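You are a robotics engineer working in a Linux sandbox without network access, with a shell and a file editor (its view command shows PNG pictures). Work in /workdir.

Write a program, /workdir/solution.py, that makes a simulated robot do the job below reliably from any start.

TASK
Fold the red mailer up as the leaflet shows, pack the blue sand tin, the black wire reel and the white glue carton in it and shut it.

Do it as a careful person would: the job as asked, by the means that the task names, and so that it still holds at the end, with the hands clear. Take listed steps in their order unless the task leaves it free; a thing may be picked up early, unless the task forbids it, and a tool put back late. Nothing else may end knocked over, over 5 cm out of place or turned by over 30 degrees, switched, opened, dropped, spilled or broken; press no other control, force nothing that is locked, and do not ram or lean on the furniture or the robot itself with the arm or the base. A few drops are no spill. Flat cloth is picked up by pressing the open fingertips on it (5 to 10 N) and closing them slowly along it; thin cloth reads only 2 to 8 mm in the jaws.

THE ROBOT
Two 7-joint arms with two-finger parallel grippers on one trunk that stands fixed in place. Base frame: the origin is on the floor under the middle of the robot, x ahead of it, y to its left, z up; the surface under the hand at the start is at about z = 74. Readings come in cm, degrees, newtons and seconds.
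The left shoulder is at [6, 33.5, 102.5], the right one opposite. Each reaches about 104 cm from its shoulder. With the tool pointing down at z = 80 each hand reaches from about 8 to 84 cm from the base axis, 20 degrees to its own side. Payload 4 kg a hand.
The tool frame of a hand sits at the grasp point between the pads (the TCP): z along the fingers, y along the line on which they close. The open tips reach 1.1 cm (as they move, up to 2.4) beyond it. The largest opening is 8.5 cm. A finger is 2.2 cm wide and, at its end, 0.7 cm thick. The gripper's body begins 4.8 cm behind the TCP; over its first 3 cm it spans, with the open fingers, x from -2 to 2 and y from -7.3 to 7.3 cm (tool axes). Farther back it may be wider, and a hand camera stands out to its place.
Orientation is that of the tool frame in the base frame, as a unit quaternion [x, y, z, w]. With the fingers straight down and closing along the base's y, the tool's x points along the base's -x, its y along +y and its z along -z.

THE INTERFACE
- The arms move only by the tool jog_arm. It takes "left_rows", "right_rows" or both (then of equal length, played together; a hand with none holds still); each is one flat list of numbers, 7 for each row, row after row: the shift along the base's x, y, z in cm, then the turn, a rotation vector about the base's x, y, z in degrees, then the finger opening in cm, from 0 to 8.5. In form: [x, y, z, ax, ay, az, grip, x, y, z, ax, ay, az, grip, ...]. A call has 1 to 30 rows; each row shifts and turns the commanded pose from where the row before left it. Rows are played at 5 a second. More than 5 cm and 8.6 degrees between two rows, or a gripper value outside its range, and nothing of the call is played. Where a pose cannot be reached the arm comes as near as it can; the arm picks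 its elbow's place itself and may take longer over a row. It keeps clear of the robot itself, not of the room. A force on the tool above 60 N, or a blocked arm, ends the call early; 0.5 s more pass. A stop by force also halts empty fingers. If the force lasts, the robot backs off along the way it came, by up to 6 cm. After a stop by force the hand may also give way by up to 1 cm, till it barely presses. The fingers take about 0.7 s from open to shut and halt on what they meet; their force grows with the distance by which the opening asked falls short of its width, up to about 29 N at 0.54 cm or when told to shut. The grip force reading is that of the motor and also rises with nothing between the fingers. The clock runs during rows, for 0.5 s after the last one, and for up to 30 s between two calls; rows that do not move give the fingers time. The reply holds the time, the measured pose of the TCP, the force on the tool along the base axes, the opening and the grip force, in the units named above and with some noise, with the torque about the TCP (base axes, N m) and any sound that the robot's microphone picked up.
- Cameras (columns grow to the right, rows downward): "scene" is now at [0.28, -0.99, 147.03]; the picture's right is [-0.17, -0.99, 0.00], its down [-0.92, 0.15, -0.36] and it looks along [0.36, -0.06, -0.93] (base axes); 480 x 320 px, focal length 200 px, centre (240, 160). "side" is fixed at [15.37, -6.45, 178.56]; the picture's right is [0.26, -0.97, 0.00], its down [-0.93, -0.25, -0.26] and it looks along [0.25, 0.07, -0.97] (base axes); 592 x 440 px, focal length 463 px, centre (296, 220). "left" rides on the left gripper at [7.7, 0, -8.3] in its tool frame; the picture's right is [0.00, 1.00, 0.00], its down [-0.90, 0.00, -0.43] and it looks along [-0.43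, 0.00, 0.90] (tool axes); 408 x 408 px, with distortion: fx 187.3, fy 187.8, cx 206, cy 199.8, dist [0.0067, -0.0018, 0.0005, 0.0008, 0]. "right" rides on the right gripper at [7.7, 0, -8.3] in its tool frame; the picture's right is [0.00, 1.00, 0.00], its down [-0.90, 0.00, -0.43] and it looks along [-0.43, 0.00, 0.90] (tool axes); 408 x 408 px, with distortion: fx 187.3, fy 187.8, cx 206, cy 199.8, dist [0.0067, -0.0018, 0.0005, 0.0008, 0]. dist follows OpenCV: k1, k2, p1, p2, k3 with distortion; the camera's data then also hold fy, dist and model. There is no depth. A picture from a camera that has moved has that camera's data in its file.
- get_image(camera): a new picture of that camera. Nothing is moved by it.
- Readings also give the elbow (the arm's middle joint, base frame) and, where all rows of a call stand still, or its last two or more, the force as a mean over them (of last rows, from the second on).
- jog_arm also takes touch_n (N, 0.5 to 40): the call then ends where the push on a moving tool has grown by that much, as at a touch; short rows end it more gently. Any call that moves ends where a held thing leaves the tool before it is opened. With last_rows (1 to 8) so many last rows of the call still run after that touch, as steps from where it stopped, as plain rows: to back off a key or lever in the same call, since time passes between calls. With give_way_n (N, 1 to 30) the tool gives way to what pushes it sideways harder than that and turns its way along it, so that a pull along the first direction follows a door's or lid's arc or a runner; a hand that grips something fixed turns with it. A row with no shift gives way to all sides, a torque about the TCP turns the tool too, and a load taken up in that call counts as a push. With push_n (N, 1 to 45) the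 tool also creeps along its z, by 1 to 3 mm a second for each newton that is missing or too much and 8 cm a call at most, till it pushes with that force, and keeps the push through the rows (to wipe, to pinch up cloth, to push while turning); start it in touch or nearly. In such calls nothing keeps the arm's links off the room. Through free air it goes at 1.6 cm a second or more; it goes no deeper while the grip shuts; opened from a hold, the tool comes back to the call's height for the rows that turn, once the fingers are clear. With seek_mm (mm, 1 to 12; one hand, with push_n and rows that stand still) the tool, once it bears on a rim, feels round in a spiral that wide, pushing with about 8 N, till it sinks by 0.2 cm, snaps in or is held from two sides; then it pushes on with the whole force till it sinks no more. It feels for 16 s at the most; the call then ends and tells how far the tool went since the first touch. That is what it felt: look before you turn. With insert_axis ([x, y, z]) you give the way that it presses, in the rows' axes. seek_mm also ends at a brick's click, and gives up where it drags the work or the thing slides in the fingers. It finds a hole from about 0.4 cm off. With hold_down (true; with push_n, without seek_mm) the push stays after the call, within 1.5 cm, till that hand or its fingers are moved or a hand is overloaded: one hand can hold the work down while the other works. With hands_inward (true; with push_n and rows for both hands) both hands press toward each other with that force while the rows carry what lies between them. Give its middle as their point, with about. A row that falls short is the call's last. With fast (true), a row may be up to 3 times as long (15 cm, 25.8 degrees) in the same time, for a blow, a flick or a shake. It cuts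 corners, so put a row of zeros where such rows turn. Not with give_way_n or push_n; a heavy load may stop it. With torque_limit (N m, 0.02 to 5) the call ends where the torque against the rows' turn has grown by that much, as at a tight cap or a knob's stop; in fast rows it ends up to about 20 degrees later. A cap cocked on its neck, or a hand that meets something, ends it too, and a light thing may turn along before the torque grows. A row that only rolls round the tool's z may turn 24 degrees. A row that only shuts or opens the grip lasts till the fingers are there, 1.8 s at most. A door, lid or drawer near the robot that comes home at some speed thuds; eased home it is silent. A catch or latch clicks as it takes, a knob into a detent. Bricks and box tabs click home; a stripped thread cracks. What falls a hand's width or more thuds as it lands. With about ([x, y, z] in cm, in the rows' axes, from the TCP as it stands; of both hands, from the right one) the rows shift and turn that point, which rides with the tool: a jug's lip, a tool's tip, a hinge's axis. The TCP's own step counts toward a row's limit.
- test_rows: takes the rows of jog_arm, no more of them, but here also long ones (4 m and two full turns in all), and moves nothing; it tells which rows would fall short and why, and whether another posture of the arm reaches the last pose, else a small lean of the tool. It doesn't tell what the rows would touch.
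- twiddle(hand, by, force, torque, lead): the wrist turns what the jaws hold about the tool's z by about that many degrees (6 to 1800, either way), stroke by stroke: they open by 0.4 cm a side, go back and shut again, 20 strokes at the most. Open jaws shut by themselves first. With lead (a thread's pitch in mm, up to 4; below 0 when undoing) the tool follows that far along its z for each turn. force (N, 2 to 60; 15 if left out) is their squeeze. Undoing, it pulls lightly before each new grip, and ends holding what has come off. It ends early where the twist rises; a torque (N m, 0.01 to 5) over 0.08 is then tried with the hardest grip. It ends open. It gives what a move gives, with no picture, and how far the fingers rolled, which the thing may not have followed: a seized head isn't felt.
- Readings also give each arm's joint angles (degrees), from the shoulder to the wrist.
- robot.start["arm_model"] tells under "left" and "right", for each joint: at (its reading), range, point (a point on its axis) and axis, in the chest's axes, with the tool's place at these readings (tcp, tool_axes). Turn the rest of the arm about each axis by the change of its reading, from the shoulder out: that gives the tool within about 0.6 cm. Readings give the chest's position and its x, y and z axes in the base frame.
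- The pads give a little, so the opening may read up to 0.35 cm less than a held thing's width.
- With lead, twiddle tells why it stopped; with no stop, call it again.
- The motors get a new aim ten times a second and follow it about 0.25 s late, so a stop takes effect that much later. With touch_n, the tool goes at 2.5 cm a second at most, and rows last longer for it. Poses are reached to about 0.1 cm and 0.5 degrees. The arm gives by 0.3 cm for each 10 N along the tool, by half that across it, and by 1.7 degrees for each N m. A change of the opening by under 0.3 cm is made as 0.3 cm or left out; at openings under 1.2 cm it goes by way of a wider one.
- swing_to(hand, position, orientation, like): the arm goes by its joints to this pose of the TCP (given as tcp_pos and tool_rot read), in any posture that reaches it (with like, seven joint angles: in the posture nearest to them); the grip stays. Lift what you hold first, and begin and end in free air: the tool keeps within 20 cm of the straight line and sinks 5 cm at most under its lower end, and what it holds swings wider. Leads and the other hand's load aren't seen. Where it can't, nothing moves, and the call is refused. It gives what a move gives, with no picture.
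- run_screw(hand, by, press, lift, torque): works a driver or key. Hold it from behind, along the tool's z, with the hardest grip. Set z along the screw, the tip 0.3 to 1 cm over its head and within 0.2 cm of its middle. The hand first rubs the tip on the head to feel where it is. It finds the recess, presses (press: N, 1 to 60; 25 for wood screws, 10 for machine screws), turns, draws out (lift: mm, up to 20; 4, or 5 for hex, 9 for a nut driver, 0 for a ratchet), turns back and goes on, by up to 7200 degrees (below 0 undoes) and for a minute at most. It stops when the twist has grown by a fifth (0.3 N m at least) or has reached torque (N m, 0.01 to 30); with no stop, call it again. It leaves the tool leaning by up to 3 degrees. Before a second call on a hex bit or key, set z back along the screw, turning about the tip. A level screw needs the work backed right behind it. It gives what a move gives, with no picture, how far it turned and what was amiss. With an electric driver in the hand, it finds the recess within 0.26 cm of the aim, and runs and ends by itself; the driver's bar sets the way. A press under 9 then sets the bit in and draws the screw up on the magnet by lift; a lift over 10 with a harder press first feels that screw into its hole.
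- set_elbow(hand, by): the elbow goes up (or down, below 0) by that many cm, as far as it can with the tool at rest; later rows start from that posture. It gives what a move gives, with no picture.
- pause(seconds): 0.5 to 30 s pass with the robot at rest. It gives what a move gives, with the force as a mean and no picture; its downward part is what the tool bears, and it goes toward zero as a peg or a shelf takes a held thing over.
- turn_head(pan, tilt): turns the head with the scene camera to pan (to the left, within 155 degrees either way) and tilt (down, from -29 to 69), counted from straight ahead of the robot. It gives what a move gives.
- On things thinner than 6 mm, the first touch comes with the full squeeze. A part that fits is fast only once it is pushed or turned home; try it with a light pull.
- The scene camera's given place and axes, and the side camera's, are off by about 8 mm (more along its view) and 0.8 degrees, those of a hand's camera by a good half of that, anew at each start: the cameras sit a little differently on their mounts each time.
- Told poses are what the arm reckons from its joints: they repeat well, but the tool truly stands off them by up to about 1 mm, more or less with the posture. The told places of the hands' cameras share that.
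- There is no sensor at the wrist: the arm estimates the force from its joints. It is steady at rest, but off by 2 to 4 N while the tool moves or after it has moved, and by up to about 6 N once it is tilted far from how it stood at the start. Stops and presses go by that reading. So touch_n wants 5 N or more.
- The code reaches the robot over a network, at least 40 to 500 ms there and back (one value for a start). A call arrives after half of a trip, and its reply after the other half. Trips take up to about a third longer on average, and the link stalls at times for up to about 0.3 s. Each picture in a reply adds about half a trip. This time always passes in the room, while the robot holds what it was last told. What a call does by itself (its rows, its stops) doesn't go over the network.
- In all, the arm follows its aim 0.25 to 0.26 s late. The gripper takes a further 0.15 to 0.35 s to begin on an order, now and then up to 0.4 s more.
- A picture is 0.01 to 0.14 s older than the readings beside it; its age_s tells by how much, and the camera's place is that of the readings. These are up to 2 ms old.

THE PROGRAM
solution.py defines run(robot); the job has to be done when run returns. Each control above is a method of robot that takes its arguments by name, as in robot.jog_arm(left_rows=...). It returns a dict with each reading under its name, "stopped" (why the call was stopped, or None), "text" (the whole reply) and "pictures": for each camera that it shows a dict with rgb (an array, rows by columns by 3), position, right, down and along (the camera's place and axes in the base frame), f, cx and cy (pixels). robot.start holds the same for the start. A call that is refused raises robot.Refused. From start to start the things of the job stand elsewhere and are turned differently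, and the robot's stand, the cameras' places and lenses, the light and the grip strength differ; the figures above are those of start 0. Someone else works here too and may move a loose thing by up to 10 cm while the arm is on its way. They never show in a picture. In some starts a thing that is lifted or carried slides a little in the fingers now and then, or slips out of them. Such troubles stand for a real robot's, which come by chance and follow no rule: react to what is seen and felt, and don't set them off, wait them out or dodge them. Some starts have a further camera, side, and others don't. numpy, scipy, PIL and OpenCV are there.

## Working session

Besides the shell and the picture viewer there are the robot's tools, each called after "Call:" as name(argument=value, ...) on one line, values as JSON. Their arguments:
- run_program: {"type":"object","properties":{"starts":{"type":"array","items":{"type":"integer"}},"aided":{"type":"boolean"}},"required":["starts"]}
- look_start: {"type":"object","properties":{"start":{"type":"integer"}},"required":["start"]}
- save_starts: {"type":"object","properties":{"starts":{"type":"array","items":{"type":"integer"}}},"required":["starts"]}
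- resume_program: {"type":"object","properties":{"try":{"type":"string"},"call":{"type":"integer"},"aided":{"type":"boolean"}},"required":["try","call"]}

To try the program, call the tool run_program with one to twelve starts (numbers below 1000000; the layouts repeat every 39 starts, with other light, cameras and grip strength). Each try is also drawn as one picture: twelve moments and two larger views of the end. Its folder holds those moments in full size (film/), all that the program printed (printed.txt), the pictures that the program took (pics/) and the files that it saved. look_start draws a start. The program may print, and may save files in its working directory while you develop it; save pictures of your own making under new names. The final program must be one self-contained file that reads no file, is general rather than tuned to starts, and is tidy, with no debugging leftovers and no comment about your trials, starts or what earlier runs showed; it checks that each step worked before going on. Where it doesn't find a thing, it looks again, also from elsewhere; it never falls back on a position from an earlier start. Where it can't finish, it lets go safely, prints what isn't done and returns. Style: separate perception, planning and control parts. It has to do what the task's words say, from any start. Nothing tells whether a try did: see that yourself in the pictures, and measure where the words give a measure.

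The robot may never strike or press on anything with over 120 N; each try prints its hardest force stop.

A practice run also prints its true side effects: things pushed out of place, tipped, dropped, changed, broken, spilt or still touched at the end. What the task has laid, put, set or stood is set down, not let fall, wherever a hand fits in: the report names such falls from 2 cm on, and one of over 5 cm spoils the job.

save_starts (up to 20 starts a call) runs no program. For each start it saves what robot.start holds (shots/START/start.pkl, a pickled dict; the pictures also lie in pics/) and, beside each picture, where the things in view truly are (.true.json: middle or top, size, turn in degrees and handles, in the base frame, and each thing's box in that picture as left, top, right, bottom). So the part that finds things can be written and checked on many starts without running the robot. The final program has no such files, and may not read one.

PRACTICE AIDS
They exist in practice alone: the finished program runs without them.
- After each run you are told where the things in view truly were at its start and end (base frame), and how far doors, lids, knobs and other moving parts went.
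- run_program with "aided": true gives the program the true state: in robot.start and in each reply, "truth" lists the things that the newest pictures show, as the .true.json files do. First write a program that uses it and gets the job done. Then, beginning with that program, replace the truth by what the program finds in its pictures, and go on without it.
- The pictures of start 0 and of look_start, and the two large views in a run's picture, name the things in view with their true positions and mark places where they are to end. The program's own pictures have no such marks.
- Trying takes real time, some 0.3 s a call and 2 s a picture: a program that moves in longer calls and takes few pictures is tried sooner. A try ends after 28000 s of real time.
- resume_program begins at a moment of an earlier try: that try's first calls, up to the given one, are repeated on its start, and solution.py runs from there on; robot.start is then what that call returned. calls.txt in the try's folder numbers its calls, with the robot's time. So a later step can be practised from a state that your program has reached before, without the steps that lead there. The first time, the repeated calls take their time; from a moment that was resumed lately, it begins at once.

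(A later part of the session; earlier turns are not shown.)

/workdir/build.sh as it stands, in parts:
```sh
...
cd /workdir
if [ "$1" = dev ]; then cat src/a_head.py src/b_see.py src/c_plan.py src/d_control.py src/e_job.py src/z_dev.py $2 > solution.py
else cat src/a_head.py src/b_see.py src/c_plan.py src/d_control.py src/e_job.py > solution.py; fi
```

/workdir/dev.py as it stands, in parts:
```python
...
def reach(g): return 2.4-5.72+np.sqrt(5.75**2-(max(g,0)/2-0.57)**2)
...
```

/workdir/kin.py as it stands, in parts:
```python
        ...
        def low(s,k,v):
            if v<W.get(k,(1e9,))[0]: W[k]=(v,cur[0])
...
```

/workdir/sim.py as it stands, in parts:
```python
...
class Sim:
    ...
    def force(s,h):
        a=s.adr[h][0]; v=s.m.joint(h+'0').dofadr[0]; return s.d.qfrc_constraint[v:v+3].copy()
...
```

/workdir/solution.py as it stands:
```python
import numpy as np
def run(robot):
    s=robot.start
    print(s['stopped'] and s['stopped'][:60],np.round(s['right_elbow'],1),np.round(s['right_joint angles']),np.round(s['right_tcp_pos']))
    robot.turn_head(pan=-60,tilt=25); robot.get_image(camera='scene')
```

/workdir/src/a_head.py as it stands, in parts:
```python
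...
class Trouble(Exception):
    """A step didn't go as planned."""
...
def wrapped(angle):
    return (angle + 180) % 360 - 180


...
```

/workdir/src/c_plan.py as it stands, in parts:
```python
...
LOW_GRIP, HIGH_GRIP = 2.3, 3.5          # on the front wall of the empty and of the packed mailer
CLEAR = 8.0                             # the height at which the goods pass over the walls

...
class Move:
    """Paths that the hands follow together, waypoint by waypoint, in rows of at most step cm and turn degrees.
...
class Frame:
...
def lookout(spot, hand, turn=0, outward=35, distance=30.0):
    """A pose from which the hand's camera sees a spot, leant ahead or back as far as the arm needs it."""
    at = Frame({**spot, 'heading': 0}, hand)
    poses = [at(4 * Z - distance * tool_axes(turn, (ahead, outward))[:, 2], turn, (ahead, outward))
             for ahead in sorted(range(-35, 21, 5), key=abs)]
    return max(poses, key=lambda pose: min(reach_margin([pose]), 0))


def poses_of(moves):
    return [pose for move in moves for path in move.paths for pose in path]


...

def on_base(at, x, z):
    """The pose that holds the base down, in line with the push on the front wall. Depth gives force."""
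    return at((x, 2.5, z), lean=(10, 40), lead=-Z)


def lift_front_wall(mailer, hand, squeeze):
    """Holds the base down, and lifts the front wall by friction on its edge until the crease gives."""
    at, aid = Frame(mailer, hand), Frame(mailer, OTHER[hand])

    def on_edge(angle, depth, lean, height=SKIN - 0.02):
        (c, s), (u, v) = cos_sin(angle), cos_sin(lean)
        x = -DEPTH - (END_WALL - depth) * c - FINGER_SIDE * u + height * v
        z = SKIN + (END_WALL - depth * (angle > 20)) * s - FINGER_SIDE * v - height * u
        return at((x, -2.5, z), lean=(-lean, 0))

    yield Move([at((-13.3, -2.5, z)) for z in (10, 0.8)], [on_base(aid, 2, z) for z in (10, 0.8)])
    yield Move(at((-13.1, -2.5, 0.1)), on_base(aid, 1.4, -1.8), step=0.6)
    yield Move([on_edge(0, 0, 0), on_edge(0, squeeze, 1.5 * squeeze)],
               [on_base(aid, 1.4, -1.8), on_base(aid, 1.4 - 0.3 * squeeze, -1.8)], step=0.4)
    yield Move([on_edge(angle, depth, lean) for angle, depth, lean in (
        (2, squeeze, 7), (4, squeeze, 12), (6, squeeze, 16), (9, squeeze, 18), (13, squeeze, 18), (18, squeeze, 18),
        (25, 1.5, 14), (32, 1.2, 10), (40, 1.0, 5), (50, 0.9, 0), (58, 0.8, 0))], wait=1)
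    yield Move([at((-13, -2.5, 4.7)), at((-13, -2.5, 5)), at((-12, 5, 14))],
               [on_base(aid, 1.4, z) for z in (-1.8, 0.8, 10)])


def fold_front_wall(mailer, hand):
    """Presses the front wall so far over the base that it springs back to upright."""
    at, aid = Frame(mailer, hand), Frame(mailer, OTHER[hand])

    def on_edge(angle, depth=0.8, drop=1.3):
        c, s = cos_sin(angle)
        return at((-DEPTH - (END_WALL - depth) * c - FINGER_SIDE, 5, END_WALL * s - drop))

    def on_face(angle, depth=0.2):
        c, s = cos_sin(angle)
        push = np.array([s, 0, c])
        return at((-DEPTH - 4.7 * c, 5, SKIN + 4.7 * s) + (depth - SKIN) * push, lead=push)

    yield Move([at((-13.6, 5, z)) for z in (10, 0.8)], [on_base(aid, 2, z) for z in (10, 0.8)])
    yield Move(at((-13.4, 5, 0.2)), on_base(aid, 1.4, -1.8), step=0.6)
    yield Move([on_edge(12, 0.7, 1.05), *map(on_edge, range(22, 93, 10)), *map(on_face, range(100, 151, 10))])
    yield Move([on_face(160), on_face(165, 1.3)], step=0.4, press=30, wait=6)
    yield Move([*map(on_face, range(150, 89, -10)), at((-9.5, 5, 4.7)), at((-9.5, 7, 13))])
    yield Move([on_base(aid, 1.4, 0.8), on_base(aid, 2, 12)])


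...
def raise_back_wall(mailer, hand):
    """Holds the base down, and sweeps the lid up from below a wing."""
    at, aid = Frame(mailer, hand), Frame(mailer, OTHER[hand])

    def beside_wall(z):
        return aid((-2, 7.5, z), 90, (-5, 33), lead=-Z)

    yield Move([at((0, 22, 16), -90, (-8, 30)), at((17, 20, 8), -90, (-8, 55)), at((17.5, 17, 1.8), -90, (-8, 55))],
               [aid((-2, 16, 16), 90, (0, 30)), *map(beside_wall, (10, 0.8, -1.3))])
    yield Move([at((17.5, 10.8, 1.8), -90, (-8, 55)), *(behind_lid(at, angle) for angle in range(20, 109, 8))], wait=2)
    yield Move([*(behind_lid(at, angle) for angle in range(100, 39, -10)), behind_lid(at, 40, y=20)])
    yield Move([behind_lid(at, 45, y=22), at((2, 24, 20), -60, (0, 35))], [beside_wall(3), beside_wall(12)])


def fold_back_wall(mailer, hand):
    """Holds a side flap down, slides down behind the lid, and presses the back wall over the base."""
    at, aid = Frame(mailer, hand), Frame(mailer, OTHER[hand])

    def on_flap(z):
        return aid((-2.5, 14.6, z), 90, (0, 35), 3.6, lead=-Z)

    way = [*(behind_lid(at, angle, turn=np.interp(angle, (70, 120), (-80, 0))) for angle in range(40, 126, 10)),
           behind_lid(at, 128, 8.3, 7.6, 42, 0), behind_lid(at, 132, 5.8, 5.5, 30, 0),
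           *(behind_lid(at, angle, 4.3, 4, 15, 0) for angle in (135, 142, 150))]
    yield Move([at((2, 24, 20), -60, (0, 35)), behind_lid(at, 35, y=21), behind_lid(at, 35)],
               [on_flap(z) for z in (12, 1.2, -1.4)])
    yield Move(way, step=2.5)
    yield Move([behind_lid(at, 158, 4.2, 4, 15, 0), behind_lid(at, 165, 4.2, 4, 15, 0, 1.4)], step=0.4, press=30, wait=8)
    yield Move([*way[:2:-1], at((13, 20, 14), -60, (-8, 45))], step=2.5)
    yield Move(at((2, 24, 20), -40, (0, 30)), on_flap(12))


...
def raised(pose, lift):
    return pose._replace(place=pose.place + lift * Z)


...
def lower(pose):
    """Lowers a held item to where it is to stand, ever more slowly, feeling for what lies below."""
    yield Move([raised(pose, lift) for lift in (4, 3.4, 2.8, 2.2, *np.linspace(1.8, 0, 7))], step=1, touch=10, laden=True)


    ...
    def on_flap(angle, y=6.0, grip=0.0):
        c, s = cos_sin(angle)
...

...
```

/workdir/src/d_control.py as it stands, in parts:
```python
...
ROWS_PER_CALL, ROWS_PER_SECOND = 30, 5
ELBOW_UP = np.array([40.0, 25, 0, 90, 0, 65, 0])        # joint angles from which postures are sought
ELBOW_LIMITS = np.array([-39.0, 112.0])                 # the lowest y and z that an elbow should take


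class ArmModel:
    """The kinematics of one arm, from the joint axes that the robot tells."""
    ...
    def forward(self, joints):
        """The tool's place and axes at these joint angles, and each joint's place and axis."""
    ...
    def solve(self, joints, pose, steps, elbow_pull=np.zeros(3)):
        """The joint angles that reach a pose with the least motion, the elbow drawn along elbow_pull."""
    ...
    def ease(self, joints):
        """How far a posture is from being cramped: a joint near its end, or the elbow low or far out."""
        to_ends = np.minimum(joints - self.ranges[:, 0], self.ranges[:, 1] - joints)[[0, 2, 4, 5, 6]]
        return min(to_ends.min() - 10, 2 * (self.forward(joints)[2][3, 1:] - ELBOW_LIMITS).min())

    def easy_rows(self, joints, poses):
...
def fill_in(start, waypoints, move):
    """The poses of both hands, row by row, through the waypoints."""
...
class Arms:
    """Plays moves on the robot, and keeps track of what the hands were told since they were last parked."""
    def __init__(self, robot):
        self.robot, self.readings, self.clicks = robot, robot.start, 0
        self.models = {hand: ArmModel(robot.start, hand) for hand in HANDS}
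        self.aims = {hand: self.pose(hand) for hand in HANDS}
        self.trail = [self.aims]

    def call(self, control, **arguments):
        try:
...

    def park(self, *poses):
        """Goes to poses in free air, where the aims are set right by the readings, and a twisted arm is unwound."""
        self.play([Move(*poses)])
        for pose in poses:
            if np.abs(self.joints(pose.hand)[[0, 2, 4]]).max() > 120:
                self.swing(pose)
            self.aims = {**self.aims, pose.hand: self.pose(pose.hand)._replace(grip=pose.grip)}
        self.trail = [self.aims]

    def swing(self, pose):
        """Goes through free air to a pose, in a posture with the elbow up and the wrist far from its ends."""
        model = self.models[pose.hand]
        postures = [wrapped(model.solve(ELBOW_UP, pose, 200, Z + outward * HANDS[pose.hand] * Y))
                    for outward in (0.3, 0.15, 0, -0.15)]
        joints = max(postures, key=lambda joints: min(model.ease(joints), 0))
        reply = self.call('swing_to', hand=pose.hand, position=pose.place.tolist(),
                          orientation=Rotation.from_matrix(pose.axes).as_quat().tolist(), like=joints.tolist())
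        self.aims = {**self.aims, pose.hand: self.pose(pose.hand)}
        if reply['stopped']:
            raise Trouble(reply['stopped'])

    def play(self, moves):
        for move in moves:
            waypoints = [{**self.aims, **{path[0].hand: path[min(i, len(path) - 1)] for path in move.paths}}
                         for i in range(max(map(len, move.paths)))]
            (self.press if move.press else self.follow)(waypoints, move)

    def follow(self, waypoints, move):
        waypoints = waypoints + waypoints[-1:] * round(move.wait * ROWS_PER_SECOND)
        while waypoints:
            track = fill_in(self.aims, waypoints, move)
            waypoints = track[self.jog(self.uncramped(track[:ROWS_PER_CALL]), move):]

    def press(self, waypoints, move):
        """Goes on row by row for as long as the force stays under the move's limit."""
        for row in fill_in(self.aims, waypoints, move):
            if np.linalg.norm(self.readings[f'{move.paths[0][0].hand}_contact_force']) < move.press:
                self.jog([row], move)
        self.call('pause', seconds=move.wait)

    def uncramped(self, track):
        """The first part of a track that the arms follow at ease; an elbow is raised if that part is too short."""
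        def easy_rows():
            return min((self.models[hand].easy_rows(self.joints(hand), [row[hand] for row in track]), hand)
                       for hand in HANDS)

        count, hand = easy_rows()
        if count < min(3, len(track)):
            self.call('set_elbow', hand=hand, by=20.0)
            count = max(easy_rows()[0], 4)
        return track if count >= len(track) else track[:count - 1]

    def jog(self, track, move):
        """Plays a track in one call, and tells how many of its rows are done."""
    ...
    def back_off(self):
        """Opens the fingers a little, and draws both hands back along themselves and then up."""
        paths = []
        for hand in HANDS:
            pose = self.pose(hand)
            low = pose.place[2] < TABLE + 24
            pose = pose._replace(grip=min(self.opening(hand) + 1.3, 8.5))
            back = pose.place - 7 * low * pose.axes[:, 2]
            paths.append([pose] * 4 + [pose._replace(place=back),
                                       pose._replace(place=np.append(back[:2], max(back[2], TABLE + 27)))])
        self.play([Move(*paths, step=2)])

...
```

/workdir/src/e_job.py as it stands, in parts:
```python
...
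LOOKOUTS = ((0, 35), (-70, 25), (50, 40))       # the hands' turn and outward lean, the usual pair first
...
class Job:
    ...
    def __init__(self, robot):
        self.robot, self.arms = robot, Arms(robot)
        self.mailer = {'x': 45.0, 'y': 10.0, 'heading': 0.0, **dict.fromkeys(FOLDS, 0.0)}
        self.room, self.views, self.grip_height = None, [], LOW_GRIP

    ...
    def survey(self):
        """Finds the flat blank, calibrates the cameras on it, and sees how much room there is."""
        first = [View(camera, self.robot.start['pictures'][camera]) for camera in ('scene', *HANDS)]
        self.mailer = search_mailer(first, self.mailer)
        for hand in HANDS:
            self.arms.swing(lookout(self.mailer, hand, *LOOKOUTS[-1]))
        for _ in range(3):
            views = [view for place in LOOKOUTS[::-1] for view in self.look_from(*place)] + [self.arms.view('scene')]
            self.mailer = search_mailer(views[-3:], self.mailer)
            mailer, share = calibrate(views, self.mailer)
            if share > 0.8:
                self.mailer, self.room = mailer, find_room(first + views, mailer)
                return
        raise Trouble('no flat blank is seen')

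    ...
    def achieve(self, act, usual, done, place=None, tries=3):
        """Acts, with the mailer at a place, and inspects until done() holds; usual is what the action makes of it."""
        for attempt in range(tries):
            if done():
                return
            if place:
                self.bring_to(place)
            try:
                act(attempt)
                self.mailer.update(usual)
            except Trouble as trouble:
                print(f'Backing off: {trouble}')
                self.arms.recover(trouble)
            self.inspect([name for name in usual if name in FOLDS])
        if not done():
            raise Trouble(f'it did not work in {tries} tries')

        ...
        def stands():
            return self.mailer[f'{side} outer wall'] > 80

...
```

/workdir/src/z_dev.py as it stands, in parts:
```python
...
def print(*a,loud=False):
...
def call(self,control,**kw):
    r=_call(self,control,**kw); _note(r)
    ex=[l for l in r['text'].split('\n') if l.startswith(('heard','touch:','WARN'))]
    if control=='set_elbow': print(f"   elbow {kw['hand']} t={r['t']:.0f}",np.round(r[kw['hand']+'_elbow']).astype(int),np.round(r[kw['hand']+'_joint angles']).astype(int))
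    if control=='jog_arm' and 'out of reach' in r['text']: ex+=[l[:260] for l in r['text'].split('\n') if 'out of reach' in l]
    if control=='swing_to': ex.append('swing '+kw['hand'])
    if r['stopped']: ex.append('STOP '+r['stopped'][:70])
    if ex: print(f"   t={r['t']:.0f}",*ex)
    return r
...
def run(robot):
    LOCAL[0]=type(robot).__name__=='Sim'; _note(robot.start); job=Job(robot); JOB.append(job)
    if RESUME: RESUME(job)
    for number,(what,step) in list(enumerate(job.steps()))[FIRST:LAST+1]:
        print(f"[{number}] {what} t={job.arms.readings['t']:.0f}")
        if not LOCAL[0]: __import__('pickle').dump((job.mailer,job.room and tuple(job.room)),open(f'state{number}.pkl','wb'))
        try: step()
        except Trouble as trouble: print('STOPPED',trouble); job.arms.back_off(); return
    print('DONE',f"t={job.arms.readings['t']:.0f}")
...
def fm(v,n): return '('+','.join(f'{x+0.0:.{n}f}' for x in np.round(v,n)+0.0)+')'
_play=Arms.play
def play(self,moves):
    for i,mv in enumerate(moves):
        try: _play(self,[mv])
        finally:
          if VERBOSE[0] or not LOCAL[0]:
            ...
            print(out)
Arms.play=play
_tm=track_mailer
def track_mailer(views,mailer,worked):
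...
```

```bash
cd /workdir; cat x1.py; cat loc.py; cat kin.py; wc -l sim.py
```

```text
def setup(robot,mailer,room):
    _note(robot.start); job=Job(robot); JOB.append(job); job.mailer.update(mailer); job.room=Room(*room); return job
def run(robot):
    job=setup(robot,{'x':34.5,'y':18.4,'heading':-0.4},(20,66,-6,72)); A=job.arms; m=job.mailer
    at,aid=Frame(m,'left'),Frame(m,'right')
    A.aims={'left':behind_lid(at,155,4.3,4,15,0),'right':aid((-2.5,14.6,-1.4),90,(0,35),3.6,lead=-Z)}
    A.view('side'); A.view('scene')
    def show(tag):
        print(tag,*[f"{_ab(n)}={TRUTH[n]['now']:.0f}{'' if n in SEEN else '?'}" for n in FOLDS if n in TRUTH and abs(TRUTH[n]['now'])>0.5],np.round(A.readings['left_contact_force']),np.round(A.readings['right_contact_force']),np.round(A.readings['left_joint angles']),loud=True)
    show('start')
    try:
        for a,d in((158,0),(161,.2),(163,.5),(165,.8),(165,1.1),(165,1.4),(165,1.6)):
            A.play([Move(behind_lid(at,a,4.2,4,15,0,d),step=0.6,wait=0.4)]); show(f'{a} {d}')
            if d in(.8,1.4): A.view('right'); A.view('left')
    except Trouble as e: print('STOP',e); show('end')
"""loc.py START FIRST LAST [v] [noise=..] [seed=..] [film=t0,dt,az,el,dist] : run steps in the replica, with snapshots at step starts."""
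import sys,pickle,os,time,copy,numpy as np,mujoco
from sim import Sim
no,first,last=map(int,sys.argv[1:4]); O=dict(a.split('=') if '=' in a else (a,1) for a in sys.argv[4:])
G={'__name__':'sol'}; exec(''.join(open(f'src/{n}.py').read() for n in('a_head','b_see','c_plan','d_control','e_job','z_dev')),G)
G['VERBOSE'][0]='v' in O; G['NOISE'][0]=float(O.get('noise',0)); G['_rng']=np.random.default_rng(int(O.get('seed',0))); G['LOCAL'][0]=True
sim=Sim(no,**{k:float(O[k]) for k in('mu','ty','keep') if k in O}); t0=time.time(); G['_note'](sim.start); job=G['Job'](sim); G['JOB'].append(job)
KEYS=('rest','D','cmd','g','ga','q','gq','fg')
def save(i):
    os.makedirs('/tmp/snap',exist_ok=True)
    pickle.dump((sim.d,sim.m.qpos_spring.copy(),{k:getattr(sim,k) for k in KEYS},job.mailer,job.room and tuple(job.room),{h:tuple(p) for h,p in job.arms.aims.items()}),open(f'/tmp/snap/{no}_{i}.pkl','wb'))
if first:
    d,sp,K,job.mailer,room,aims=pickle.load(open(f'/tmp/snap/{no}_{first}.pkl','rb')); sim.d=d; sim.m.qpos_spring[:]=sp; sim.__dict__.update(K)
    job.room=G['Room'](*room); job.arms.aims={h:G['Pose'](*p) for h,p in aims.items()}; job.arms.call('pause',seconds=0.5); job.inspect(); job.arms.clicks=0
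    for k in('x','y','heading'): job.mailer[k]+=float(O.get(k,0))
if 'film' in O: a=[float(x) for x in O['film'].split(',')]; sim.every=[a[0],a[1]]; sim.view=a[2:] or None
if 'trace' in O:
    ta,tb,dt=map(float,O['trace'].split(',')); _t=sim.tick; nxt=[ta]
    def tick():
        _t()
        if nxt[0]<=sim.d.time<=tb:
            nxt[0]+=dt; B=sim.d.body('base'); M=B.xmat.reshape(3,3); out=f'{sim.d.time:.1f}'
            for h in sim.H: p,R=sim.pose(h); out+=f" {G['fm']((p+R.apply([0,0,G['tip_reach'](max(0,sim.width(h)))])-B.xpos*100)@M+[0,0,.14],1)}F{G['fm'](sim.force(h)@M,0)}"
            if 'goods' in O: out+=f" tilt{np.degrees(np.arccos(min(1,M[2,2]))):.1f} z{B.xpos[2]*100-74.14:.2f}"+''.join(' '+G['fm']((sim.d.body(n).xpos-B.xpos)@M*100,1) for n in('blue sand tin','white glue carton'))
            print(out,*[f"{G['_ab'](n)}={np.degrees(sim.d.qpos[a]):.0f}" for n,a in zip(sim.names,sim.Q) if G['_ab'](n) in O.get('folds','').split(',')])
    sim.tick=tick
try:
    for i,(what,step) in list(enumerate(job.steps()))[first:last+1]:
        print(f'[{i}] {what} t={sim.d.time:.0f}'); step()
        if 'nosave' not in O and not G['NOISE'][0]: save(i+1)
except G['Trouble'] as e: print('STOPPED',e)
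sim.save_film(); print('real',round(time.time()-t0),'sim',round(sim.d.time),'fmax',round(sim.fmax))
"""kin.py [starts..] [v]: kinematics only; every step is taken to work. Prints the worst margins per layout."""
import sys,pickle,json,os,numpy as np
from scipy.spatial.transform import Rotation as Rot
from sim import truth0
SRC=''.join(open(f'src/{n}.py').read() for n in('a_head','b_see','c_plan','d_control','e_job'))
def seg(a,b,c,d):
    t=np.linspace(0,1,9)[:,None]; P=a+t*(b-a); Q=c+t*(d-c); return np.linalg.norm(P[:,None]-Q[None],axis=2).min()
def one(no,V):
    G={'__name__':'sol'}; exec(SRC,G); s0=pickle.load(open(f'shots/{no}/start.pkl','rb')); D=truth0(no); E=json.load(open('edges.json'))[str(no)]
    BD=json.load(open('boards.json'))[str(no)] if os.path.exists('boards.json') else None
    ya=np.radians(BD[2]); u=np.array([-np.sin(ya),np.cos(ya)]); goods={n:np.r_[np.array(BD[:2])+o*u,75] for n,o in zip(G['GOODS'],(-7.3,.3,7.4))}
    WALL=json.load(open('walls.json'))[str(no)]+1
    W={}; cur=['']; N={'elbow':0,'rows':0}
    class R:
        Refused=ValueError; start=s0
        def __init__(s): s.M={h:G['ArmModel'](s0,h) for h in G['HANDS']}; s.q={h:np.array(s0[h+'_joint angles']) for h in s.M}; s.g={h:8.5 for h in s.M}; s.c={h:G['Pose'](h,*s.M[h].forward(s.q[h])[:2],0) for h in s.M}; s.P={}
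        def reply(s):
            r=dict(stopped=None,text='',t=0)
            for h in s.M: r.update({h+'_tcp_pos':s.c[h].place,h+'_tool_rot':Rot.from_matrix(s.c[h].axes).as_quat(),h+'_gripper_width':s.g[h],h+'_joint angles':s.q[h],h+'_contact_force':[0,0,0]})
            return r
        def low(s,k,v):
            if v<W.get(k,(1e9,))[0]: W[k]=(v,cur[0])
        def check(s):
            for h in s.M:
                p,T,P,A=s.M[h].forward(s.q[h]); s.P[h]=(P[3],P[5],p); q=s.q[h]; d=np.linalg.norm(s.c[h].place-31*s.c[h].axes[:,2]-G['SHOULDERS'][h]); H=h[0].upper()
                s.low(H+'far',72.5-d-.5); s.low(H+'near',d-26); s.low(H+'q2',(q[1]-5)/2); rg=s.M[h].ranges
                for i in(0,2,4,5,6): s.low(H+f'j{i+1}',min(q[i]-rg[i,0],rg[i,1]-q[i])-4)
                s.low(H+'elbz',P[3][2]-100)
                if abs(q[4])>150 and H+'flip' not in W: W[H+'flip']=(-1,cur[0])
                if h=='right': s.low('Relby',P[3][1]-WALL-7.5); s.low('Rwry',min(P[4][1],P[5][1],P[6][1],(p+10*T[:,0]-8*T[:,2])[1]+3)-WALL-6)
                s.low(H+'mast',min(seg(P[3],P[5],np.array([-4,0,70.]),np.array([-4,0,150.])),seg(P[5],p,np.array([-4,0,70.]),np.array([-4,0,150.])))-17)
            a,b=s.P.values(); s.low('arms',min(seg(a[0],a[1],b[0],b[1]),seg(a[1],a[1]*.45+a[2]*.55,b[1],b[1]*.45+b[2]*.55),seg(a[0],a[1],b[1],b[1]*.45+b[2]*.55),seg(b[0],b[1],a[1],a[1]*.45+a[2]*.55))-11)
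        def jog_arm(s,left_rows=None,right_rows=None,**kw):
            rows={h:np.reshape(r,(-1,7)) for h,r in(('left',left_rows),('right',right_rows)) if r is not None}
            for i in range(len(next(iter(rows.values())))):
                N['rows']+=1; moved=False
                for h,r in rows.items():
                    s.g[h]=r[i,6]
                    if abs(r[i,:6]).max()<1e-3: continue
                    moved=True; c=s.c[h]=s.c[h]._replace(place=s.c[h].place+r[i,:3],axes=G['turn_about'](r[i,3:6])@s.c[h].axes)
                    if np.linalg.norm(c.place-31*c.axes[:,2]-G['SHOULDERS'][h])<72.3: s.q[h]=s.M[h].solve(s.q[h],c,3)
                if moved: s.check()
            return s.reply()
        def pause(s,seconds): return s.reply()
        def set_elbow(s,hand,by):
            N['elbow']+=1; z0=s.M[hand].forward(s.q[hand])[2][3][2]
            for _ in range(40):
                s.q[hand]=s.M[hand].solve(s.q[hand],s.c[hand],3,np.array([0,0,1.]))
                if s.M[hand].forward(s.q[hand])[2][3][2]>z0+by: break
            if V>1: print('  elbow',hand,cur[0],s.q[hand].round())
            return s.reply()
        def swing_to(s,hand,position,orientation,like):
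            s.c[hand]=G['Pose'](hand,np.array(position),Rot.from_quat(orientation).as_matrix(),0); s.q[hand]=s.M[hand].solve(np.array(like),s.c[hand],20); N['swing']=N.get('swing',0)+1; cur[0]='swing'; (N['swing']>1 and s.check()); return s.reply()
    job=G['Job'](R()); m=D['red mailer']; true={'x':m['centre'][0],'y':m['centre'][1],'heading':m['yaw']+90}; packed=set()
    G['Arms'].view=lambda s,c:None; G['search_mailer']=lambda v,m:{**m,**true}; G['calibrate']=lambda v,m:(m,1); G['track_mailer']=lambda v,m,w:(m,1)
    G['find_room']=lambda v,m:G['Room'](E,E+46,BD[1]+5*abs(np.sin(ya))+11*abs(np.cos(ya)),72)
    G['find_item']=lambda v,m,n,r,c:G['Found'](goods[n],BD[2],float(n not in packed))
    tr=job.transfer; job.transfer=lambda n:(tr(n),packed.add(n)); job.is_packed=lambda n:n in packed; op=G['Arms'].opening; G['Arms'].opening=lambda s,h:op(s,h)+.42*(op(s,h)>4.2)
    play=G['Arms'].play; step=[0]; mi=G['Move'].__init__
    def init(s,*a,**k): mi(s,*a,**k); s.src=sys._getframe(1).f_code.co_name[:9]
    G['Move'].__init__=init
    def p(s,moves):
        for i,mv in enumerate(moves):
            if len(mv.paths)==1 and mv.step==0.3 and mv.wait==0.6: s.clicks+=2
            cur[0]=f"{step[0]}:{mv.src}{i}"; play(s,[mv])
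            if V>2 and str(step[0]) in os.environ.get('S','').split(','): print(cur[0],*[job.robot.q[p[0].hand].round().astype(int) for p in mv.paths],[p[0].hand[0] for p in mv.paths])
    G['Arms'].play=p
    for step[0],(what,f) in enumerate(job.steps()):
        try: f()
        except G['Trouble'] as e: print(no,'STOP',what,e); break
    print(f"{no:2d} ({true['x']:.0f},{true['y']:.0f},{true['heading']:.0f}) E{E:.0f} el{N['elbow']} sw{N['swing']}",*[f'{k}{v:.1f}@{w}' for k,(v,w) in W.items() if v<(4 if V else 0)],flush=True)
if __name__=='__main__':
    A=[int(a) for a in sys.argv[1:] if a.isdigit()] or range(39); V=sys.argv.count('v')
    from multiprocessing import Pool
    with Pool(2) as P: P.starmap(one,[(n,V) for n in A],1)
214 sim.py
```

```bash
cd /workdir; for s in 65 47 76 41; do d=runs/027_start$s; echo == $d; grep -n -B4 -A1 "STOP stopped\|STOP.*block" $d/log.txt | grep -v "force on the tool" | cut -c1-200 | head -24; done; cat walls.json
```

```text
== runs/027_start65
52-    0 t=166 L(16.3,11.1,6.3)F(1,1,-1) R(-2.5,-13.7,0.8)F(-3,-9,39) box(0.2,-0.1,0.3)
53-    1 t=172 L(3.0,3.9,3.7)F(8,3,12) bw=140 lbe=-4 rbe=-6
54-    2 t=186 L(2.0,4.0,2.0)F(4,3,16) bw=160 lid=-11 lbe=-72 rbe=-72
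55-    3 t=192 L(13.0,19.9,14.1)F(1,1,0) bw=97 lbe=-40 rbe=-40
56:   t=194 STOP stopped in row 3 (right hand): the held thing left the tool; the comma
57-    4 t=196 L(2.1,24.0,20.0)F(2,2,-1) R(-2.7,-13.3,12.8)F(1,-2,0)g3.48 lid=0
58-   elbow right t=199 [ 29 -40 137] [ -14   36  -60  130 -164   -9   39]
59:   t=201 STOP stopped in row 3 (right hand): the arm was blocked (upper arm on somet
60-    0 t=201 L(2.1,22.8,21.3)F(2,1,0) R(-1.4,-13.9,15.1)F(1,-1,0)
61:STOPPED stopped in row 3 (right hand): the arm was blocked (upper arm on something outside); the commanded pose is now the measured one
62-   elbow right t=206 [ 28 -42 137] [ -20   36  -65  126 -171  -16   62]
63:   t=207 STOP stopped in row 3 (right hand): the arm was blocked (upper arm on somet
64-    0 t=207 L(2.1,23.8,22.9)F(1,2,1) R(-1.5,-15.0,16.3)F(1,0,0)
== runs/027_start47
8- room 18.0 66.0 -11.0 78.0
9-[1] fold the front wall up t=26
10-    0 t=31 R(-13.3,2.4,0.8)F(2,0,0) L(1.1,2.1,1.2)F(-1,-1,1) box(0.1,0.0,0.4)
11-    1 t=32 R(-13.2,2.4,0.4)F(0,-1,0) L(1.0,2.1,0.7)F(6,2,58)
13-    2 t=35 R(-12.3,2.4,0.1)F(2,0,0) L(1.0,2.1,0.7)F(0,0,5)
--
65-    0 t=176 L(16.2,11.1,6.2)F(-3,1,-1) R(-2.5,-13.7,0.7)F(-2,-8,37)g3.75 box(0.2,0.2,0.0)
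66-    1 t=183 L(2.8,4.0,3.4)F(6,1,10) bw=142 lbe=-10 rbe=-10
67-    2 t=195 L(2.0,3.9,2.0)F(3,1,14) bw=160 lid=-11 lbe=-71 rbe=-71
68-    3 t=201 L(12.9,19.9,14.1)F(-1,-1,1) bw=97 lid=0 lbe=-39 rbe=-39
69:   t=202 STOP stopped in row 3 (right hand): the held thing left the tool; the comma
70:   t=204 STOP stopped in row 2 (right hand): the arm was blocked (upper arm on somet
71-    4 t=204 L(2.7,23.6,19.7)F(-2,0,1) R(-2.6,-13.6,11.7)F(0,-1,-2)g3.47
--
279-    2 t=670 R(-5.6,2.0,3.4)F(-1,0,0)g0.28
280- see1 t=670 (49.0,13.4,179) q=0.90 err(-0.14,-0.26,-1.1) 
281-    0 t=674 L(10.1,-11.8,9.3)F(2,1,0)
282-    1 t=677 L(4.3,-8.2,9.3)F(3,-2,1) rlw=99
283:   t=682 STOP stopped in row 23 (left hand): the held thing left the tool; the comma
284-    2 t=685 L(5.0,-5.4,9.2)F(3,-1,0) rlw=156
== runs/027_start76
58-    2 t=152 L(15.8,19.9,7.1)F(3,1,1) bw=50 llw=4 rlw=-1
59-    3 t=154 L(2.1,23.9,19.9)F(1,0,0) R(-1.8,-6.5,12.5)F(1,1,-2) lid=1
60-    0 t=158 L(3.0,17.1,28.5)F(-1,0,0) R(4.9,-17.0,28.0)F(1,2,-2)
61- see2 t=158 (34.8,12.1,1) q=0.83 err(0.01,0.00,0.3) b=-0/-0 bw=50/50
62:   t=164 STOP stopped in row 6 (right hand): the arm was blocked (upper arm on somet
63-    0 t=164 L(16.0,20.6,6.3)F(2,2,1) R(-2.6,-13.4,2.2)F(1,1,-1) box(0.0,0.0,-0.3)
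--
71-    0 t=189 L(16.3,11.3,6.2)F(3,1,1) R(-2.6,-13.7,0.8)F(-3,-4,44)g3.80
72-    1 t=194 L(2.9,4.1,3.5)F(8,0,10) bw=140 lbe=-4 rbe=-5
73-    2 t=207 L(2.0,4.1,2.0)F(4,1,16) bw=160 lid=-11 lbe=-71 llw=1 rbe=-71
74-    3 t=213 L(13.0,20.1,14.0)F(3,0,1) bw=97 lbe=-39 rbe=-39
75:   t=214 STOP stopped in row 2 (right hand): the held thing left the tool; the comma
76-    4 t=216 L(2.0,24.0,20.0)F(2,0,1) R(-2.5,-13.7,12.7)F(2,1,-1) lid=0
--
263-    2 t=629 R(-5.7,2.1,3.6)F(-2,-1,0)g0.33 box(0.0,0.0,0.5)
264- see1 t=629 (50.6,11.6,182) q=0.89 err(0.21,-0.11,-0.1) 
265-    0 t=633 L(10.1,-11.7,9.2)F(-2,-1,2)
266-    1 t=636 L(4.2,-8.1,9.3)F(-1,-3,1) rlw=98
267:   t=640 STOP stopped in row 14 (left hand): the held thing left the tool; the comma
268-    2 t=645 L(5.0,-5.3,9.3)F(-1,-2,1) rlw=154
== runs/027_start41
53-    0 t=148 L(16.2,11.3,6.3)F(0,2,0) R(-2.4,-13.6,0.8)F(-6,-4,29)g3.80 box(-0.1,-0.1,0.4)
54-    1 t=154 L(2.8,4.0,3.7)F(6,0,7) bw=139 lbe=-3 rbe=-4
55-    2 t=170 L(1.7,4.0,1.8)F(1,2,22) bw=162 lid=-6 lbe=-78 rbe=-78
56-    3 t=176 L(12.9,20.0,14.0)F(-1,1,0) fw=67 bw=99 lid=0 lbe=-44 rbe=-44
57:   t=177 STOP stopped in row 3 (right hand): the held thing left the tool; the comma
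58-    4 t=178 L(2.0,24.0,20.0)F(0,1,0) R(-2.5,-13.7,12.6)F(0,1,0)
--
134-    2 t=386 L(-5.6,-2.0,2.3)F(0,0,1)g0.29 box(0.1,0.0,-0.5)
135- see1 t=386 (56.6,11.8,179) q=0.86 err(0.15,0.12,0.2) 
136-   elbow right t=387 [ 28 -36 138] [ -6  33 -28  76 -21  65  -9]
137-   elbow right t=391 [ 28 -38 138] [-12  33 -25  96 -38  54   2]
138:   t=393 STOP stopped in row 3 (right hand): the arm was blocked (upper arm on somet
139-    0 t=393 R(10.1,18.6,15.5)F(1,0,0)
--
328- see2 t=786 (59.5,20.1,270) q=0.86 err(0.22,0.05,-0.1) fw=86/89
329-    0 t=790 R(6.2,-0.1,2.4)F(-1,-1,-1) box(0.0,-0.2,0.1)
330-   elbow left t=794 [ 32  21 133] [ 26  43   0  55  22  94 -27]
331-    1 t=795 L(4.5,0.0,19.1)F(0,0,2)
332:   t=805 STOP stopped in row 11 (left hand): the held thing left the tool; the comma
333:   t=808 STOP stopped in row 9 (left hand): the held thing left the tool; the comman
334-    2 t=808 L(-3.4,0.1,7.4)F(-2,-1,3) box(0.2,-0.2,0.1) lid=73 tf=102
{"0": -49.75, "1": -50.25, "2": -49.0, "3": -58.75, "4": -48.75, "5": -49.25, "6": -49.25, "7": -49.75, "8": -48.5, "9": -53.5, "10": -49.0, "11": -49.25, "12": -49.5, "13": -49.5, "14": -49.25, "15": -49.25, "16": -60.25, "17": -49.0, "18": -50.25, "19": -54.75, "20": -59.75, "21": -54.25, "22": -49.5, "23": -49.0, "24": -49.25, "25": -49.5, "26": -48.75, "27": -48.75, "28": -49.5, "29": -50.0, "30": -58.75, "31": -49.5, "32": -50.0, "33": -49.75, "34": -50.0, "35": -49.25, "36": -55.0, "37": -48.75, "38": -49.0}
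```

```bash
cd /workdir; ls runs/027_start65 | head -30; head -c 1500 runs/027_start65/calls.txt; echo; cat sim.py | sed -n 1,214p | cut -c1-220 | grep -n "def " 
```

```text
001_cal.pkl
002_track.pkl
003_track.pkl
004_track.pkl
005_track.pkl
006_track.pkl
calls.txt
film
film.png
log.txt
pics
printed.txt
solution.py
state0.pkl
state1.pkl
state2.pkl
1 10.8 s swing_to
2 21.6 s swing_to
3 23.6 s jog_arm
4 23.9 s get_image
5 24.3 s get_image
6 28.4 s jog_arm
7 28.7 s get_image
8 29.2 s get_image
9 32.0 s jog_arm
10 32.3 s get_image
11 32.8 s get_image
12 33.2 s get_image
13 37.9 s jog_arm
14 39.8 s jog_arm
15 41.9 s jog_arm
16 46.0 s jog_arm
17 48.0 s jog_arm
18 50.3 s jog_arm
19 50.6 s get_image
20 51.1 s get_image
21 54.4 s jog_arm
22 56.3 s jog_arm
23 60.1 s jog_arm
24 61.2 s jog_arm
25 62.3 s jog_arm
26 63.3 s jog_arm
27 64.3 s jog_arm
28 65.4 s jog_arm
29 66.4 s jog_arm
30 67.4 s jog_arm
31 74.2 s pause
32 78.0 s jog_arm
33 79.6 s jog_arm
34 82.5 s jog_arm
35 82.8 s get_image
36 83.3 s get_image
37 88.0 s jog_arm
38 91.1 s jog_arm
39 92.9 s jog_arm
40 94.3 s jog_arm
41 96.0 s jog_arm
42 98.1 s jog_arm
43 101.4 s jog_arm
44 101.8 s get_image
45 102.2 s get_image
46 106.3 s jog_arm
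47 110.5 s jog_arm
48 112.8 s jog_arm
49 114.5 s jog_arm
50 119.8 s jog_arm
51 122.2 s jog_arm
52 124.4 s jog_arm
53 125.8 s jog_arm
54 127.3 s jog_arm
55 130.5 s jog_arm
56 130.9 s get_image
57 131.3 s get_image
58 137.1 s jog_arm
59 140.3 s set_elbow
60 142.7 s jog_arm
61 148.5 s jog_arm
62 152.1 s jog_arm
63 154.5 s jog_arm
64 158.6 s jog_arm
65 158.9 s get_image
66 159.4 s get_image
67 166.0 s jog_arm
68 172.0 s jog_arm
69 173.0 s jog_arm
70 174.0 s jog_arm
71 175.2 s jog_arm
72 176.2 s jog_arm
73 177.2 s jog_arm
74 186.1 s pause
75 192.4 s jog_arm
76 193.7 s jog_arm
77 196.3 s jog_arm
78 199.4 s set_elbow
79 201.0 s jog_arm
80 203.8 s jog
7:def rect(x0,x1,y0,y1): return [(x0,y0),(x1,y0),(x1,y1),(x0,y1)]
8:def mir(P,sx=1,sy=1): return [(x*sx,y*sy) for x,y in P]
24:def S(v,k=.01): return ' '.join(f'{x*k:.6g}' for x in np.ravel(v))
25:def prism(P,a,b,axis):
27:def truth0(s):
35:    def __init__(s,no,mu=0.33,ty=0.0105,keep=0.495,lag=0.25,pose=None,seed=0):
40:        def mesh(V): meshes.append(f'<mesh name="m{len(meshes)}" vertex="{S(V)}"/>'); return f'm{len(meshes)-1}'
41:        def body(n):
52:        def hand(h,bit):
89:    def aim(s,h,p,R,jump=False):
92:    def width(s,h):
94:    def pose(s,h):
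96:    def force(s,h):
98:    def tick(s):
112:    def note(s):
119:    def run(s,t):
121:    def ik(s,h,p,R):
129:    def jog_arm(s,left_rows=None,right_rows=None,touch_n=None,**kw):
157:    def pause(s,seconds): s.run(min(seconds,6)); return s.reply()
158:    def preset(s,A,latched=()):
164:    def set_elbow(s,hand,by):
166:    def turn_head(s,pan,tilt): return s.reply()
167:    def swing_to(s,hand,position,orientation,like=None):
169:    def truth(s):
174:    def reply(s,stop=None):
184:    def render(s,c,W,H,skip=()):
192:    def get_image(s,camera):
198:    def snap(s,az=None,el=None,dist=None,W=360,H=280):
204:    def save_film(s,out="/workdir/v/a.png",cols=4,last=12):
```

```bash
cd /workdir; cp -r src /tmp/src_ctx9_start; python - <<'E'
import re
p='src/d_control.py'; s=open(p).read()
s=s.replace('''ELBOW_LIMITS = np.array([-39.0, 112.0])                 # the lowest y and z that an elbow should take
''','''ELBOW_LIMITS = np.array([-39.0, 112.0])                 # the lowest y and z that an elbow should take
AMPLE_EASE = 12.0
FREE_AIR = TABLE + 24                                   # above the standing lid
''')
s=s.replace('''        """How far a posture is from being cramped: a joint near its end, or the elbow low or far out."""
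        to_ends = np.minimum(joints - self.ranges[:, 0], self.ranges[:, 1] - joints)[[0, 2, 4, 5, 6]]
        return min(to_ends.min() - 10, 2 * (self.forward(joints)[2][3, 1:] - ELBOW_LIMITS).min())
''','''        """How far a posture is from cramp: a joint near its end, the wrist straight, the elbow low or far out."""
        to_ends = np.minimum(joints - self.ranges[:, 0], self.ranges[:, 1] - joints)[[0, 2, 4, 5, 6]]
        return min(to_ends.min() - 10, joints[5] - 15, 2 * (self.forward(joints)[2][3, 1:] - ELBOW_LIMITS).min())

    def least_ease(self, joints, poses):
        """The least ease on the way from a posture through these poses; more than ample doesn't count."""
        least = min(self.ease(joints), AMPLE_EASE)
        for pose in poses:
            joints = self.solve(joints, pose, 6)
            least = min(least, self.ease(joints))
        return least

    def best_posture(self, pose, ahead=()):
        """The joint angles for a pose, with the elbow up, from which the poses ahead are reached most easily."""
        postures = [wrapped(self.solve(ELBOW_UP, pose, 200, Z + outward * HANDS[pose.hand] * Y))
                    for outward in (0.15, 0, 0.3, -0.15, -0.3)]
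        return max(postures, key=lambda joints: self.least_ease(joints, ahead))
''')
s=s.replace('''        self.trail = [self.aims]

    def call''','''        self.trail, self.floors = [self.aims], dict.fromkeys(HANDS, 0.0)

    def call''')
a=s.index('    def park(self'); b=s.index('    def uncramped')
s=s[:a]+'''    def park(self, *poses):
        """Goes to poses in free air, by the joints if the straight way fails, and sets the aims right there."""
        try:
            self.play([Move(*poses)])
        except Trouble as trouble:
            print(f'Going another way: {trouble}')
            self.back_off()
            for pose in poses:
                self.swing(pose, self.models[pose.hand].best_posture(pose))
        self.aims = {**self.aims, **{pose.hand: self.pose(pose.hand)._replace(grip=pose.grip) for pose in poses}}
        self.trail, self.floors = [self.aims], dict.fromkeys(HANDS, 0.0)

    def swing(self, pose, joints):
        reply = self.call('swing_to', hand=pose.hand, position=pose.place.tolist(),
                          orientation=Rotation.from_matrix(pose.axes).as_quat().tolist(), like=joints.tolist())
        self.aims = {**self.aims, pose.hand: self.pose(pose.hand)._replace(grip=self.aims[pose.hand].grip)}
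        if reply['stopped']:
            raise Trouble(reply['stopped'])

    def get_ready(self, hand, ahead):
        """Changes the posture of an arm where it stands, if that makes the poses ahead easier to reach."""
        model = self.models[hand]
        enough = model.least_ease(self.joints(hand), ahead) + 3
        if enough < AMPLE_EASE:
            joints = model.best_posture(self.aims[hand], ahead)
            if model.least_ease(joints, ahead) > enough:
                self.swing(self.aims[hand], joints)

    def play(self, moves):
        moves = list(moves)
        for hand in HANDS:
            ahead = [pose for pose in poses_of(moves) if pose.hand == hand]
            if ahead and self.aims[hand].place[2] > FREE_AIR:
                self.get_ready(hand, ahead)
        for move in moves:
            self.make(move)

    def make(self, move):
        paths = [[raised(pose, max(self.floors[pose.hand] - pose.place[2], 0)) for pose in path] for path in move.paths]
        waypoints = [{**self.aims, **{path[0].hand: path[min(i, len(path) - 1)] for path in paths}}
                     for i in range(max(map(len, paths)))]
        (self.press if move.press else self.follow)(waypoints, move)

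    def follow(self, waypoints, move):
        waypoints = waypoints + waypoints[-1:] * round(move.wait * ROWS_PER_SECOND)
        while waypoints:
            track = fill_in(self.aims, waypoints, move)
            waypoints = track[self.jog(self.uncramped(track[:ROWS_PER_CALL]), move):]

    def press(self, waypoints, move):
        """Goes on row by row while the force is under the move's limit; till it is parked, the hand goes no lower."""
        hand = move.paths[0][0].hand
        for row in fill_in(self.aims, waypoints, move):
            if np.linalg.norm(self.readings[f'{hand}_contact_force']) < move.press:
                self.jog([row], move)
        self.floors[hand] = self.aims[hand].place[2]
        if move.wait:
            self.call('pause', seconds=move.wait)

'''+s[b:]
s=s.replace("low = pose.place[2] < TABLE + 24","low = pose.place[2] < FREE_AIR")
open(p,'w').write(s)

p='src/e_job.py'; s=open(p).read()
s=s.replace("self.robot, self.arms = robot, Arms(robot)","self.arms = Arms(robot)")
s=s.replace("self.robot.start['pictures']","self.arms.robot.start['pictures']")
s=s.replace('''        for hand in HANDS:
            self.arms.swing(lookout(self.mailer, hand, *LOOKOUTS[-1]))
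''','''        for hand in HANDS:
            pose = lookout(self.mailer, hand, *LOOKOUTS[-1])
            self.arms.swing(pose, self.arms.models[hand].best_posture(pose))
''')
open(p,'w').write(s)

p='src/c_plan.py'; s=open(p).read()
s=s.replace('''def on_base(at, x, z):
    """The pose that holds the base down, in line with the push on the front wall. Depth gives force."""
''','''def bear_down(pose, force):
    """Presses on the card with a force, however much the arm gives where it stands."""
    return Move(pose, step=0.35, press=force)


def on_base(at, x, z=DEEP):
    """The pose that holds the base down, in line with the push on the front wall."""
''')
s=s.replace('''CLEAR = 8.0 ''','''DEEP = -4.0                             # an aim under the table, for a hand that stops by its force
CLEAR = 8.0 ''')
s=s.replace('''    yield Move(at((-13.1, -2.5, 0.1)), on_base(aid, 1.4, -1.8), step=0.6)
    yield Move([on_edge(0, 0, 0), on_edge(0, squeeze, 1.5 * squeeze)],
               [on_base(aid, 1.4, -1.8), on_base(aid, 1.4 - 0.3 * squeeze, -1.8)], step=0.4)
''','''    yield Move(at((-13.1, -2.5, 0.1)), on_base(aid, 1.4, -0.7), step=0.6)
    yield bear_down(on_base(aid, 1.4), 35)
    yield Move([on_edge(0, 0, 0), on_edge(0, squeeze, 1.5 * squeeze)],
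               [on_base(aid, 1.4), on_base(aid, 1.4 - 0.3 * squeeze)], step=0.4)
''')
s=s.replace("[on_base(aid, 1.4, z) for z in (-1.8, 0.8, 10)])","[on_base(aid, 1.4, z) for z in (DEEP, 0.8, 10)])")
s=s.replace('''    yield Move(at((-13.4, 5, 0.2)), on_base(aid, 1.4, -1.8), step=0.6)
''','''    yield Move(at((-13.4, 5, 0.2)), on_base(aid, 1.4, -0.7), step=0.6)
    yield bear_down(on_base(aid, 1.4), 27)
''')
s=s.replace('''[aid((-2, 16, 16), 90, (0, 30)), *map(beside_wall, (10, 0.8, -1.3))])
''','''[aid((-2, 16, 16), 90, (0, 30)), *map(beside_wall, (10, 0.8, -0.5))])
    yield bear_down(beside_wall(DEEP), 24)
''')
s=s.replace('''               [on_flap(z) for z in (12, 1.2, -1.4)])
''','''               [on_flap(z) for z in (12, 1.2, -0.5)])
    yield bear_down(on_flap(DEEP), 27)
''')
open(p,'w').write(s)

p='src/z_dev.py'; s=open(p).read()
s=s.replace('''_play=Arms.play
def play(self,moves):
    for i,mv in enumerate(moves):
        try: _play(self,[mv])
''','''_play=Arms.play; _make=Arms.make; _I=[0]
def play(self,moves): _I[0]=-1; _play(self,moves)
def make(self,mv):
        _I[0]+=1; i=_I[0]
        try: _make(self,mv)
''')
s=s.replace("Arms.play=play\n","Arms.play=play; Arms.make=make\n")
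s=s.replace("if control=='swing_to': ex.append('swing '+kw['hand'])","""if control=='swing_to': ex.append(f"swing {kw['hand']} {np.round(r[kw['hand']+'_joint angles']).astype(int)} off {np.abs(np.array(r[kw['hand']+'_joint angles'])-kw['like']).max():.0f}")
    if not LOCAL[0] and 'right_elbow' in r:
        if r['right_elbow'][1]<-39.5: ex.append(f"ELBOW {np.round(r['right_elbow'])}")
        for h in HANDS:
            if r[h+'_joint angles'][5]<15: ex.append(f"Q6 {h} {r[h+'_joint angles'][5]:.0f}")""")
s=s.replace("except Trouble as trouble: print('STOPPED',trouble); job.arms.back_off(); return","""except Trouble as trouble:
            print('STOPPED',trouble)
            with suppress(Trouble): job.arms.back_off()
            return""")
open(p,'w').write(s)

p='kin.py'; s=open(p).read()
s=s.replace("play=G['Arms'].play; step=[0]","play=G['Arms'].make; step=[0]")
s=s.replace('''    def p(s,moves):
        for i,mv in enumerate(moves):
''','''    def p(s,mv):
            i=''
''').replace("play(s,[mv])","play(s,mv)").replace("G['Arms'].play=p","G['Arms'].make=p").replace("job.robot.q","job.arms.robot.q")
s=s.replace("s.low(H+'elbz',P[3][2]-100)","s.low(H+'elbz',P[3][2]-100); s.low(H+'q6',(q[5]-20)/2)")
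s=s.replace('''            for _ in range(40):
                s.q[hand]=s.M[hand].solve(s.q[hand],s.c[hand],3,np.array([0,0,1.]))
                if s.M[hand].forward(s.q[hand])[2][3][2]>z0+by: break
''','''            by=min(by,s.M[hand].forward(s.M[hand].solve(s.q[hand],s.c[hand],120,np.array([0,0,1.])))[2][3][2]-3.5-z0)
            for _ in range(200):
                if s.M[hand].forward(s.q[hand])[2][3][2]>z0+by: break
                s.q[hand]=s.M[hand].solve(s.q[hand],s.c[hand],2,np.array([0,0,.2]))
''')
s=s.replace("N['swing']=N.get('swing',0)+1; cur[0]='swing';","N['swing']=N.get('swing',0)+1; (V>1 and print('  swing',hand,'after',cur[0],s.q[hand].round(),s.M[hand].forward(s.q[hand])[2][3].round())); cur[0]='swing';")
open(p,'w').write(s)
E
grep -n "contact_force" kin.py | cut -c1-80; nproc; export OMP_NUM_THREADS=1; time python kin.py 26 2 v v
```

```text
19:            for h in s.M: r.update({h+'_tcp_pos':s.c[h].place,h+'_tool_rot':R
2
  swing left after  [-55.  16. -19. 106. -26.  85.  -5.] [ 12.  43. 143.]
  swing right after swing [ 19.  12.   5. 111. -48.  62. -37.] [ 15. -31. 144.]
  swing left after 0:park [-26.  15.   5. 100. -28.  90.  39.] [ 16.  38. 143.]
  swing left after 2:park [-46.  15. -24. 102. -24.  84.  30.] [ 13.  41. 143.]
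  swing right after swing [ 38.  18.  30.  99. -46.  77.  10.] [ 17. -25. 142.]
  swing left after 2:park [ -1.  14.  33. 103. -32.  92.  44.] [ 17.  34. 143.]
  swing right after 6:take_hold [ 32.  22.  26.  92. -47.  70.   9.] [ 20. -25. 141.]
  elbow right 9:pick_up [ 55.   2.  25. 140.   2.  33. -27.]
  elbow right 9:pick_up [ 55.  20.  17. 143. -12.  14. -24.]
  elbow right 9:pick_up [ 51.  24.  13. 144. -14.   9. -22.]
  swing left after 10:take_hold [-45.  28. -35.  86. -19.  79.  17.] [ 19.  47. 140.]
  swing right after 12:take_hold [ 32.  22.  26.  92. -47.  70.   9.] [ 20. -25. 141.]
  swing left after 13:park [  2.  26.  37.  88. -43.  94.  41.] [ 25.  33. 140.]
26 (35,17,5) E19 el3 sw10 Lnear1.1@2:fold_back Lq23.3@2:carry Lq63.2@2:fold_back Rfar0.6@3:carry Rnear-1.0@9:pick_up Rq2-1.4@9:park Rq6-7.9@9:pick_up Rmast-7.3@1:lift_fron arms0.9@13:shut_lid
  swing left after  [-25.  45.  -9.  56. -32.  93. -30.] [ 33.  46. 132.]
  swing right after swing [  7.  39.   3.  66. -43.  75. -43.] [ 33. -30. 135.]
  swing left after 2:park [  0.  34.  31.  74. -47.  95.  32.] [ 30.  34. 137.]
  elbow left 2:raise_bac [-20.  74.   4.  46. -58.  84. 127.]
  swing left after 4:take_hold [-24.  33. -13.  73. -27.  84.  18.] [ 26.  43. 138.]
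  swing right after 6:take_hold [ 21.  30.  20.  77. -46.  76.   8.] [ 26. -26. 139.]
  swing left after 10:take_hold [-32.  35. -28.  72. -19.  82.  12.] [ 26.  46. 137.]
  swing right after 12:take_hold [ 21.  30.  20.  77. -46.  76.   8.] [ 26. -26. 139.]
  swing left after 13:park [-19.  43.  14.  54. -40. 102.  29.] [ 33.  43. 133.]
 2 (63,14,4) E50 el1 sw8 Lfar2.6@7:carry Rfar0.8@11:take_hold Rq62.6@2:bear_down Rwry3.0@12:fold_wing
real	0m14.586s
user	0m28.183s
sys	0m0.099s
```

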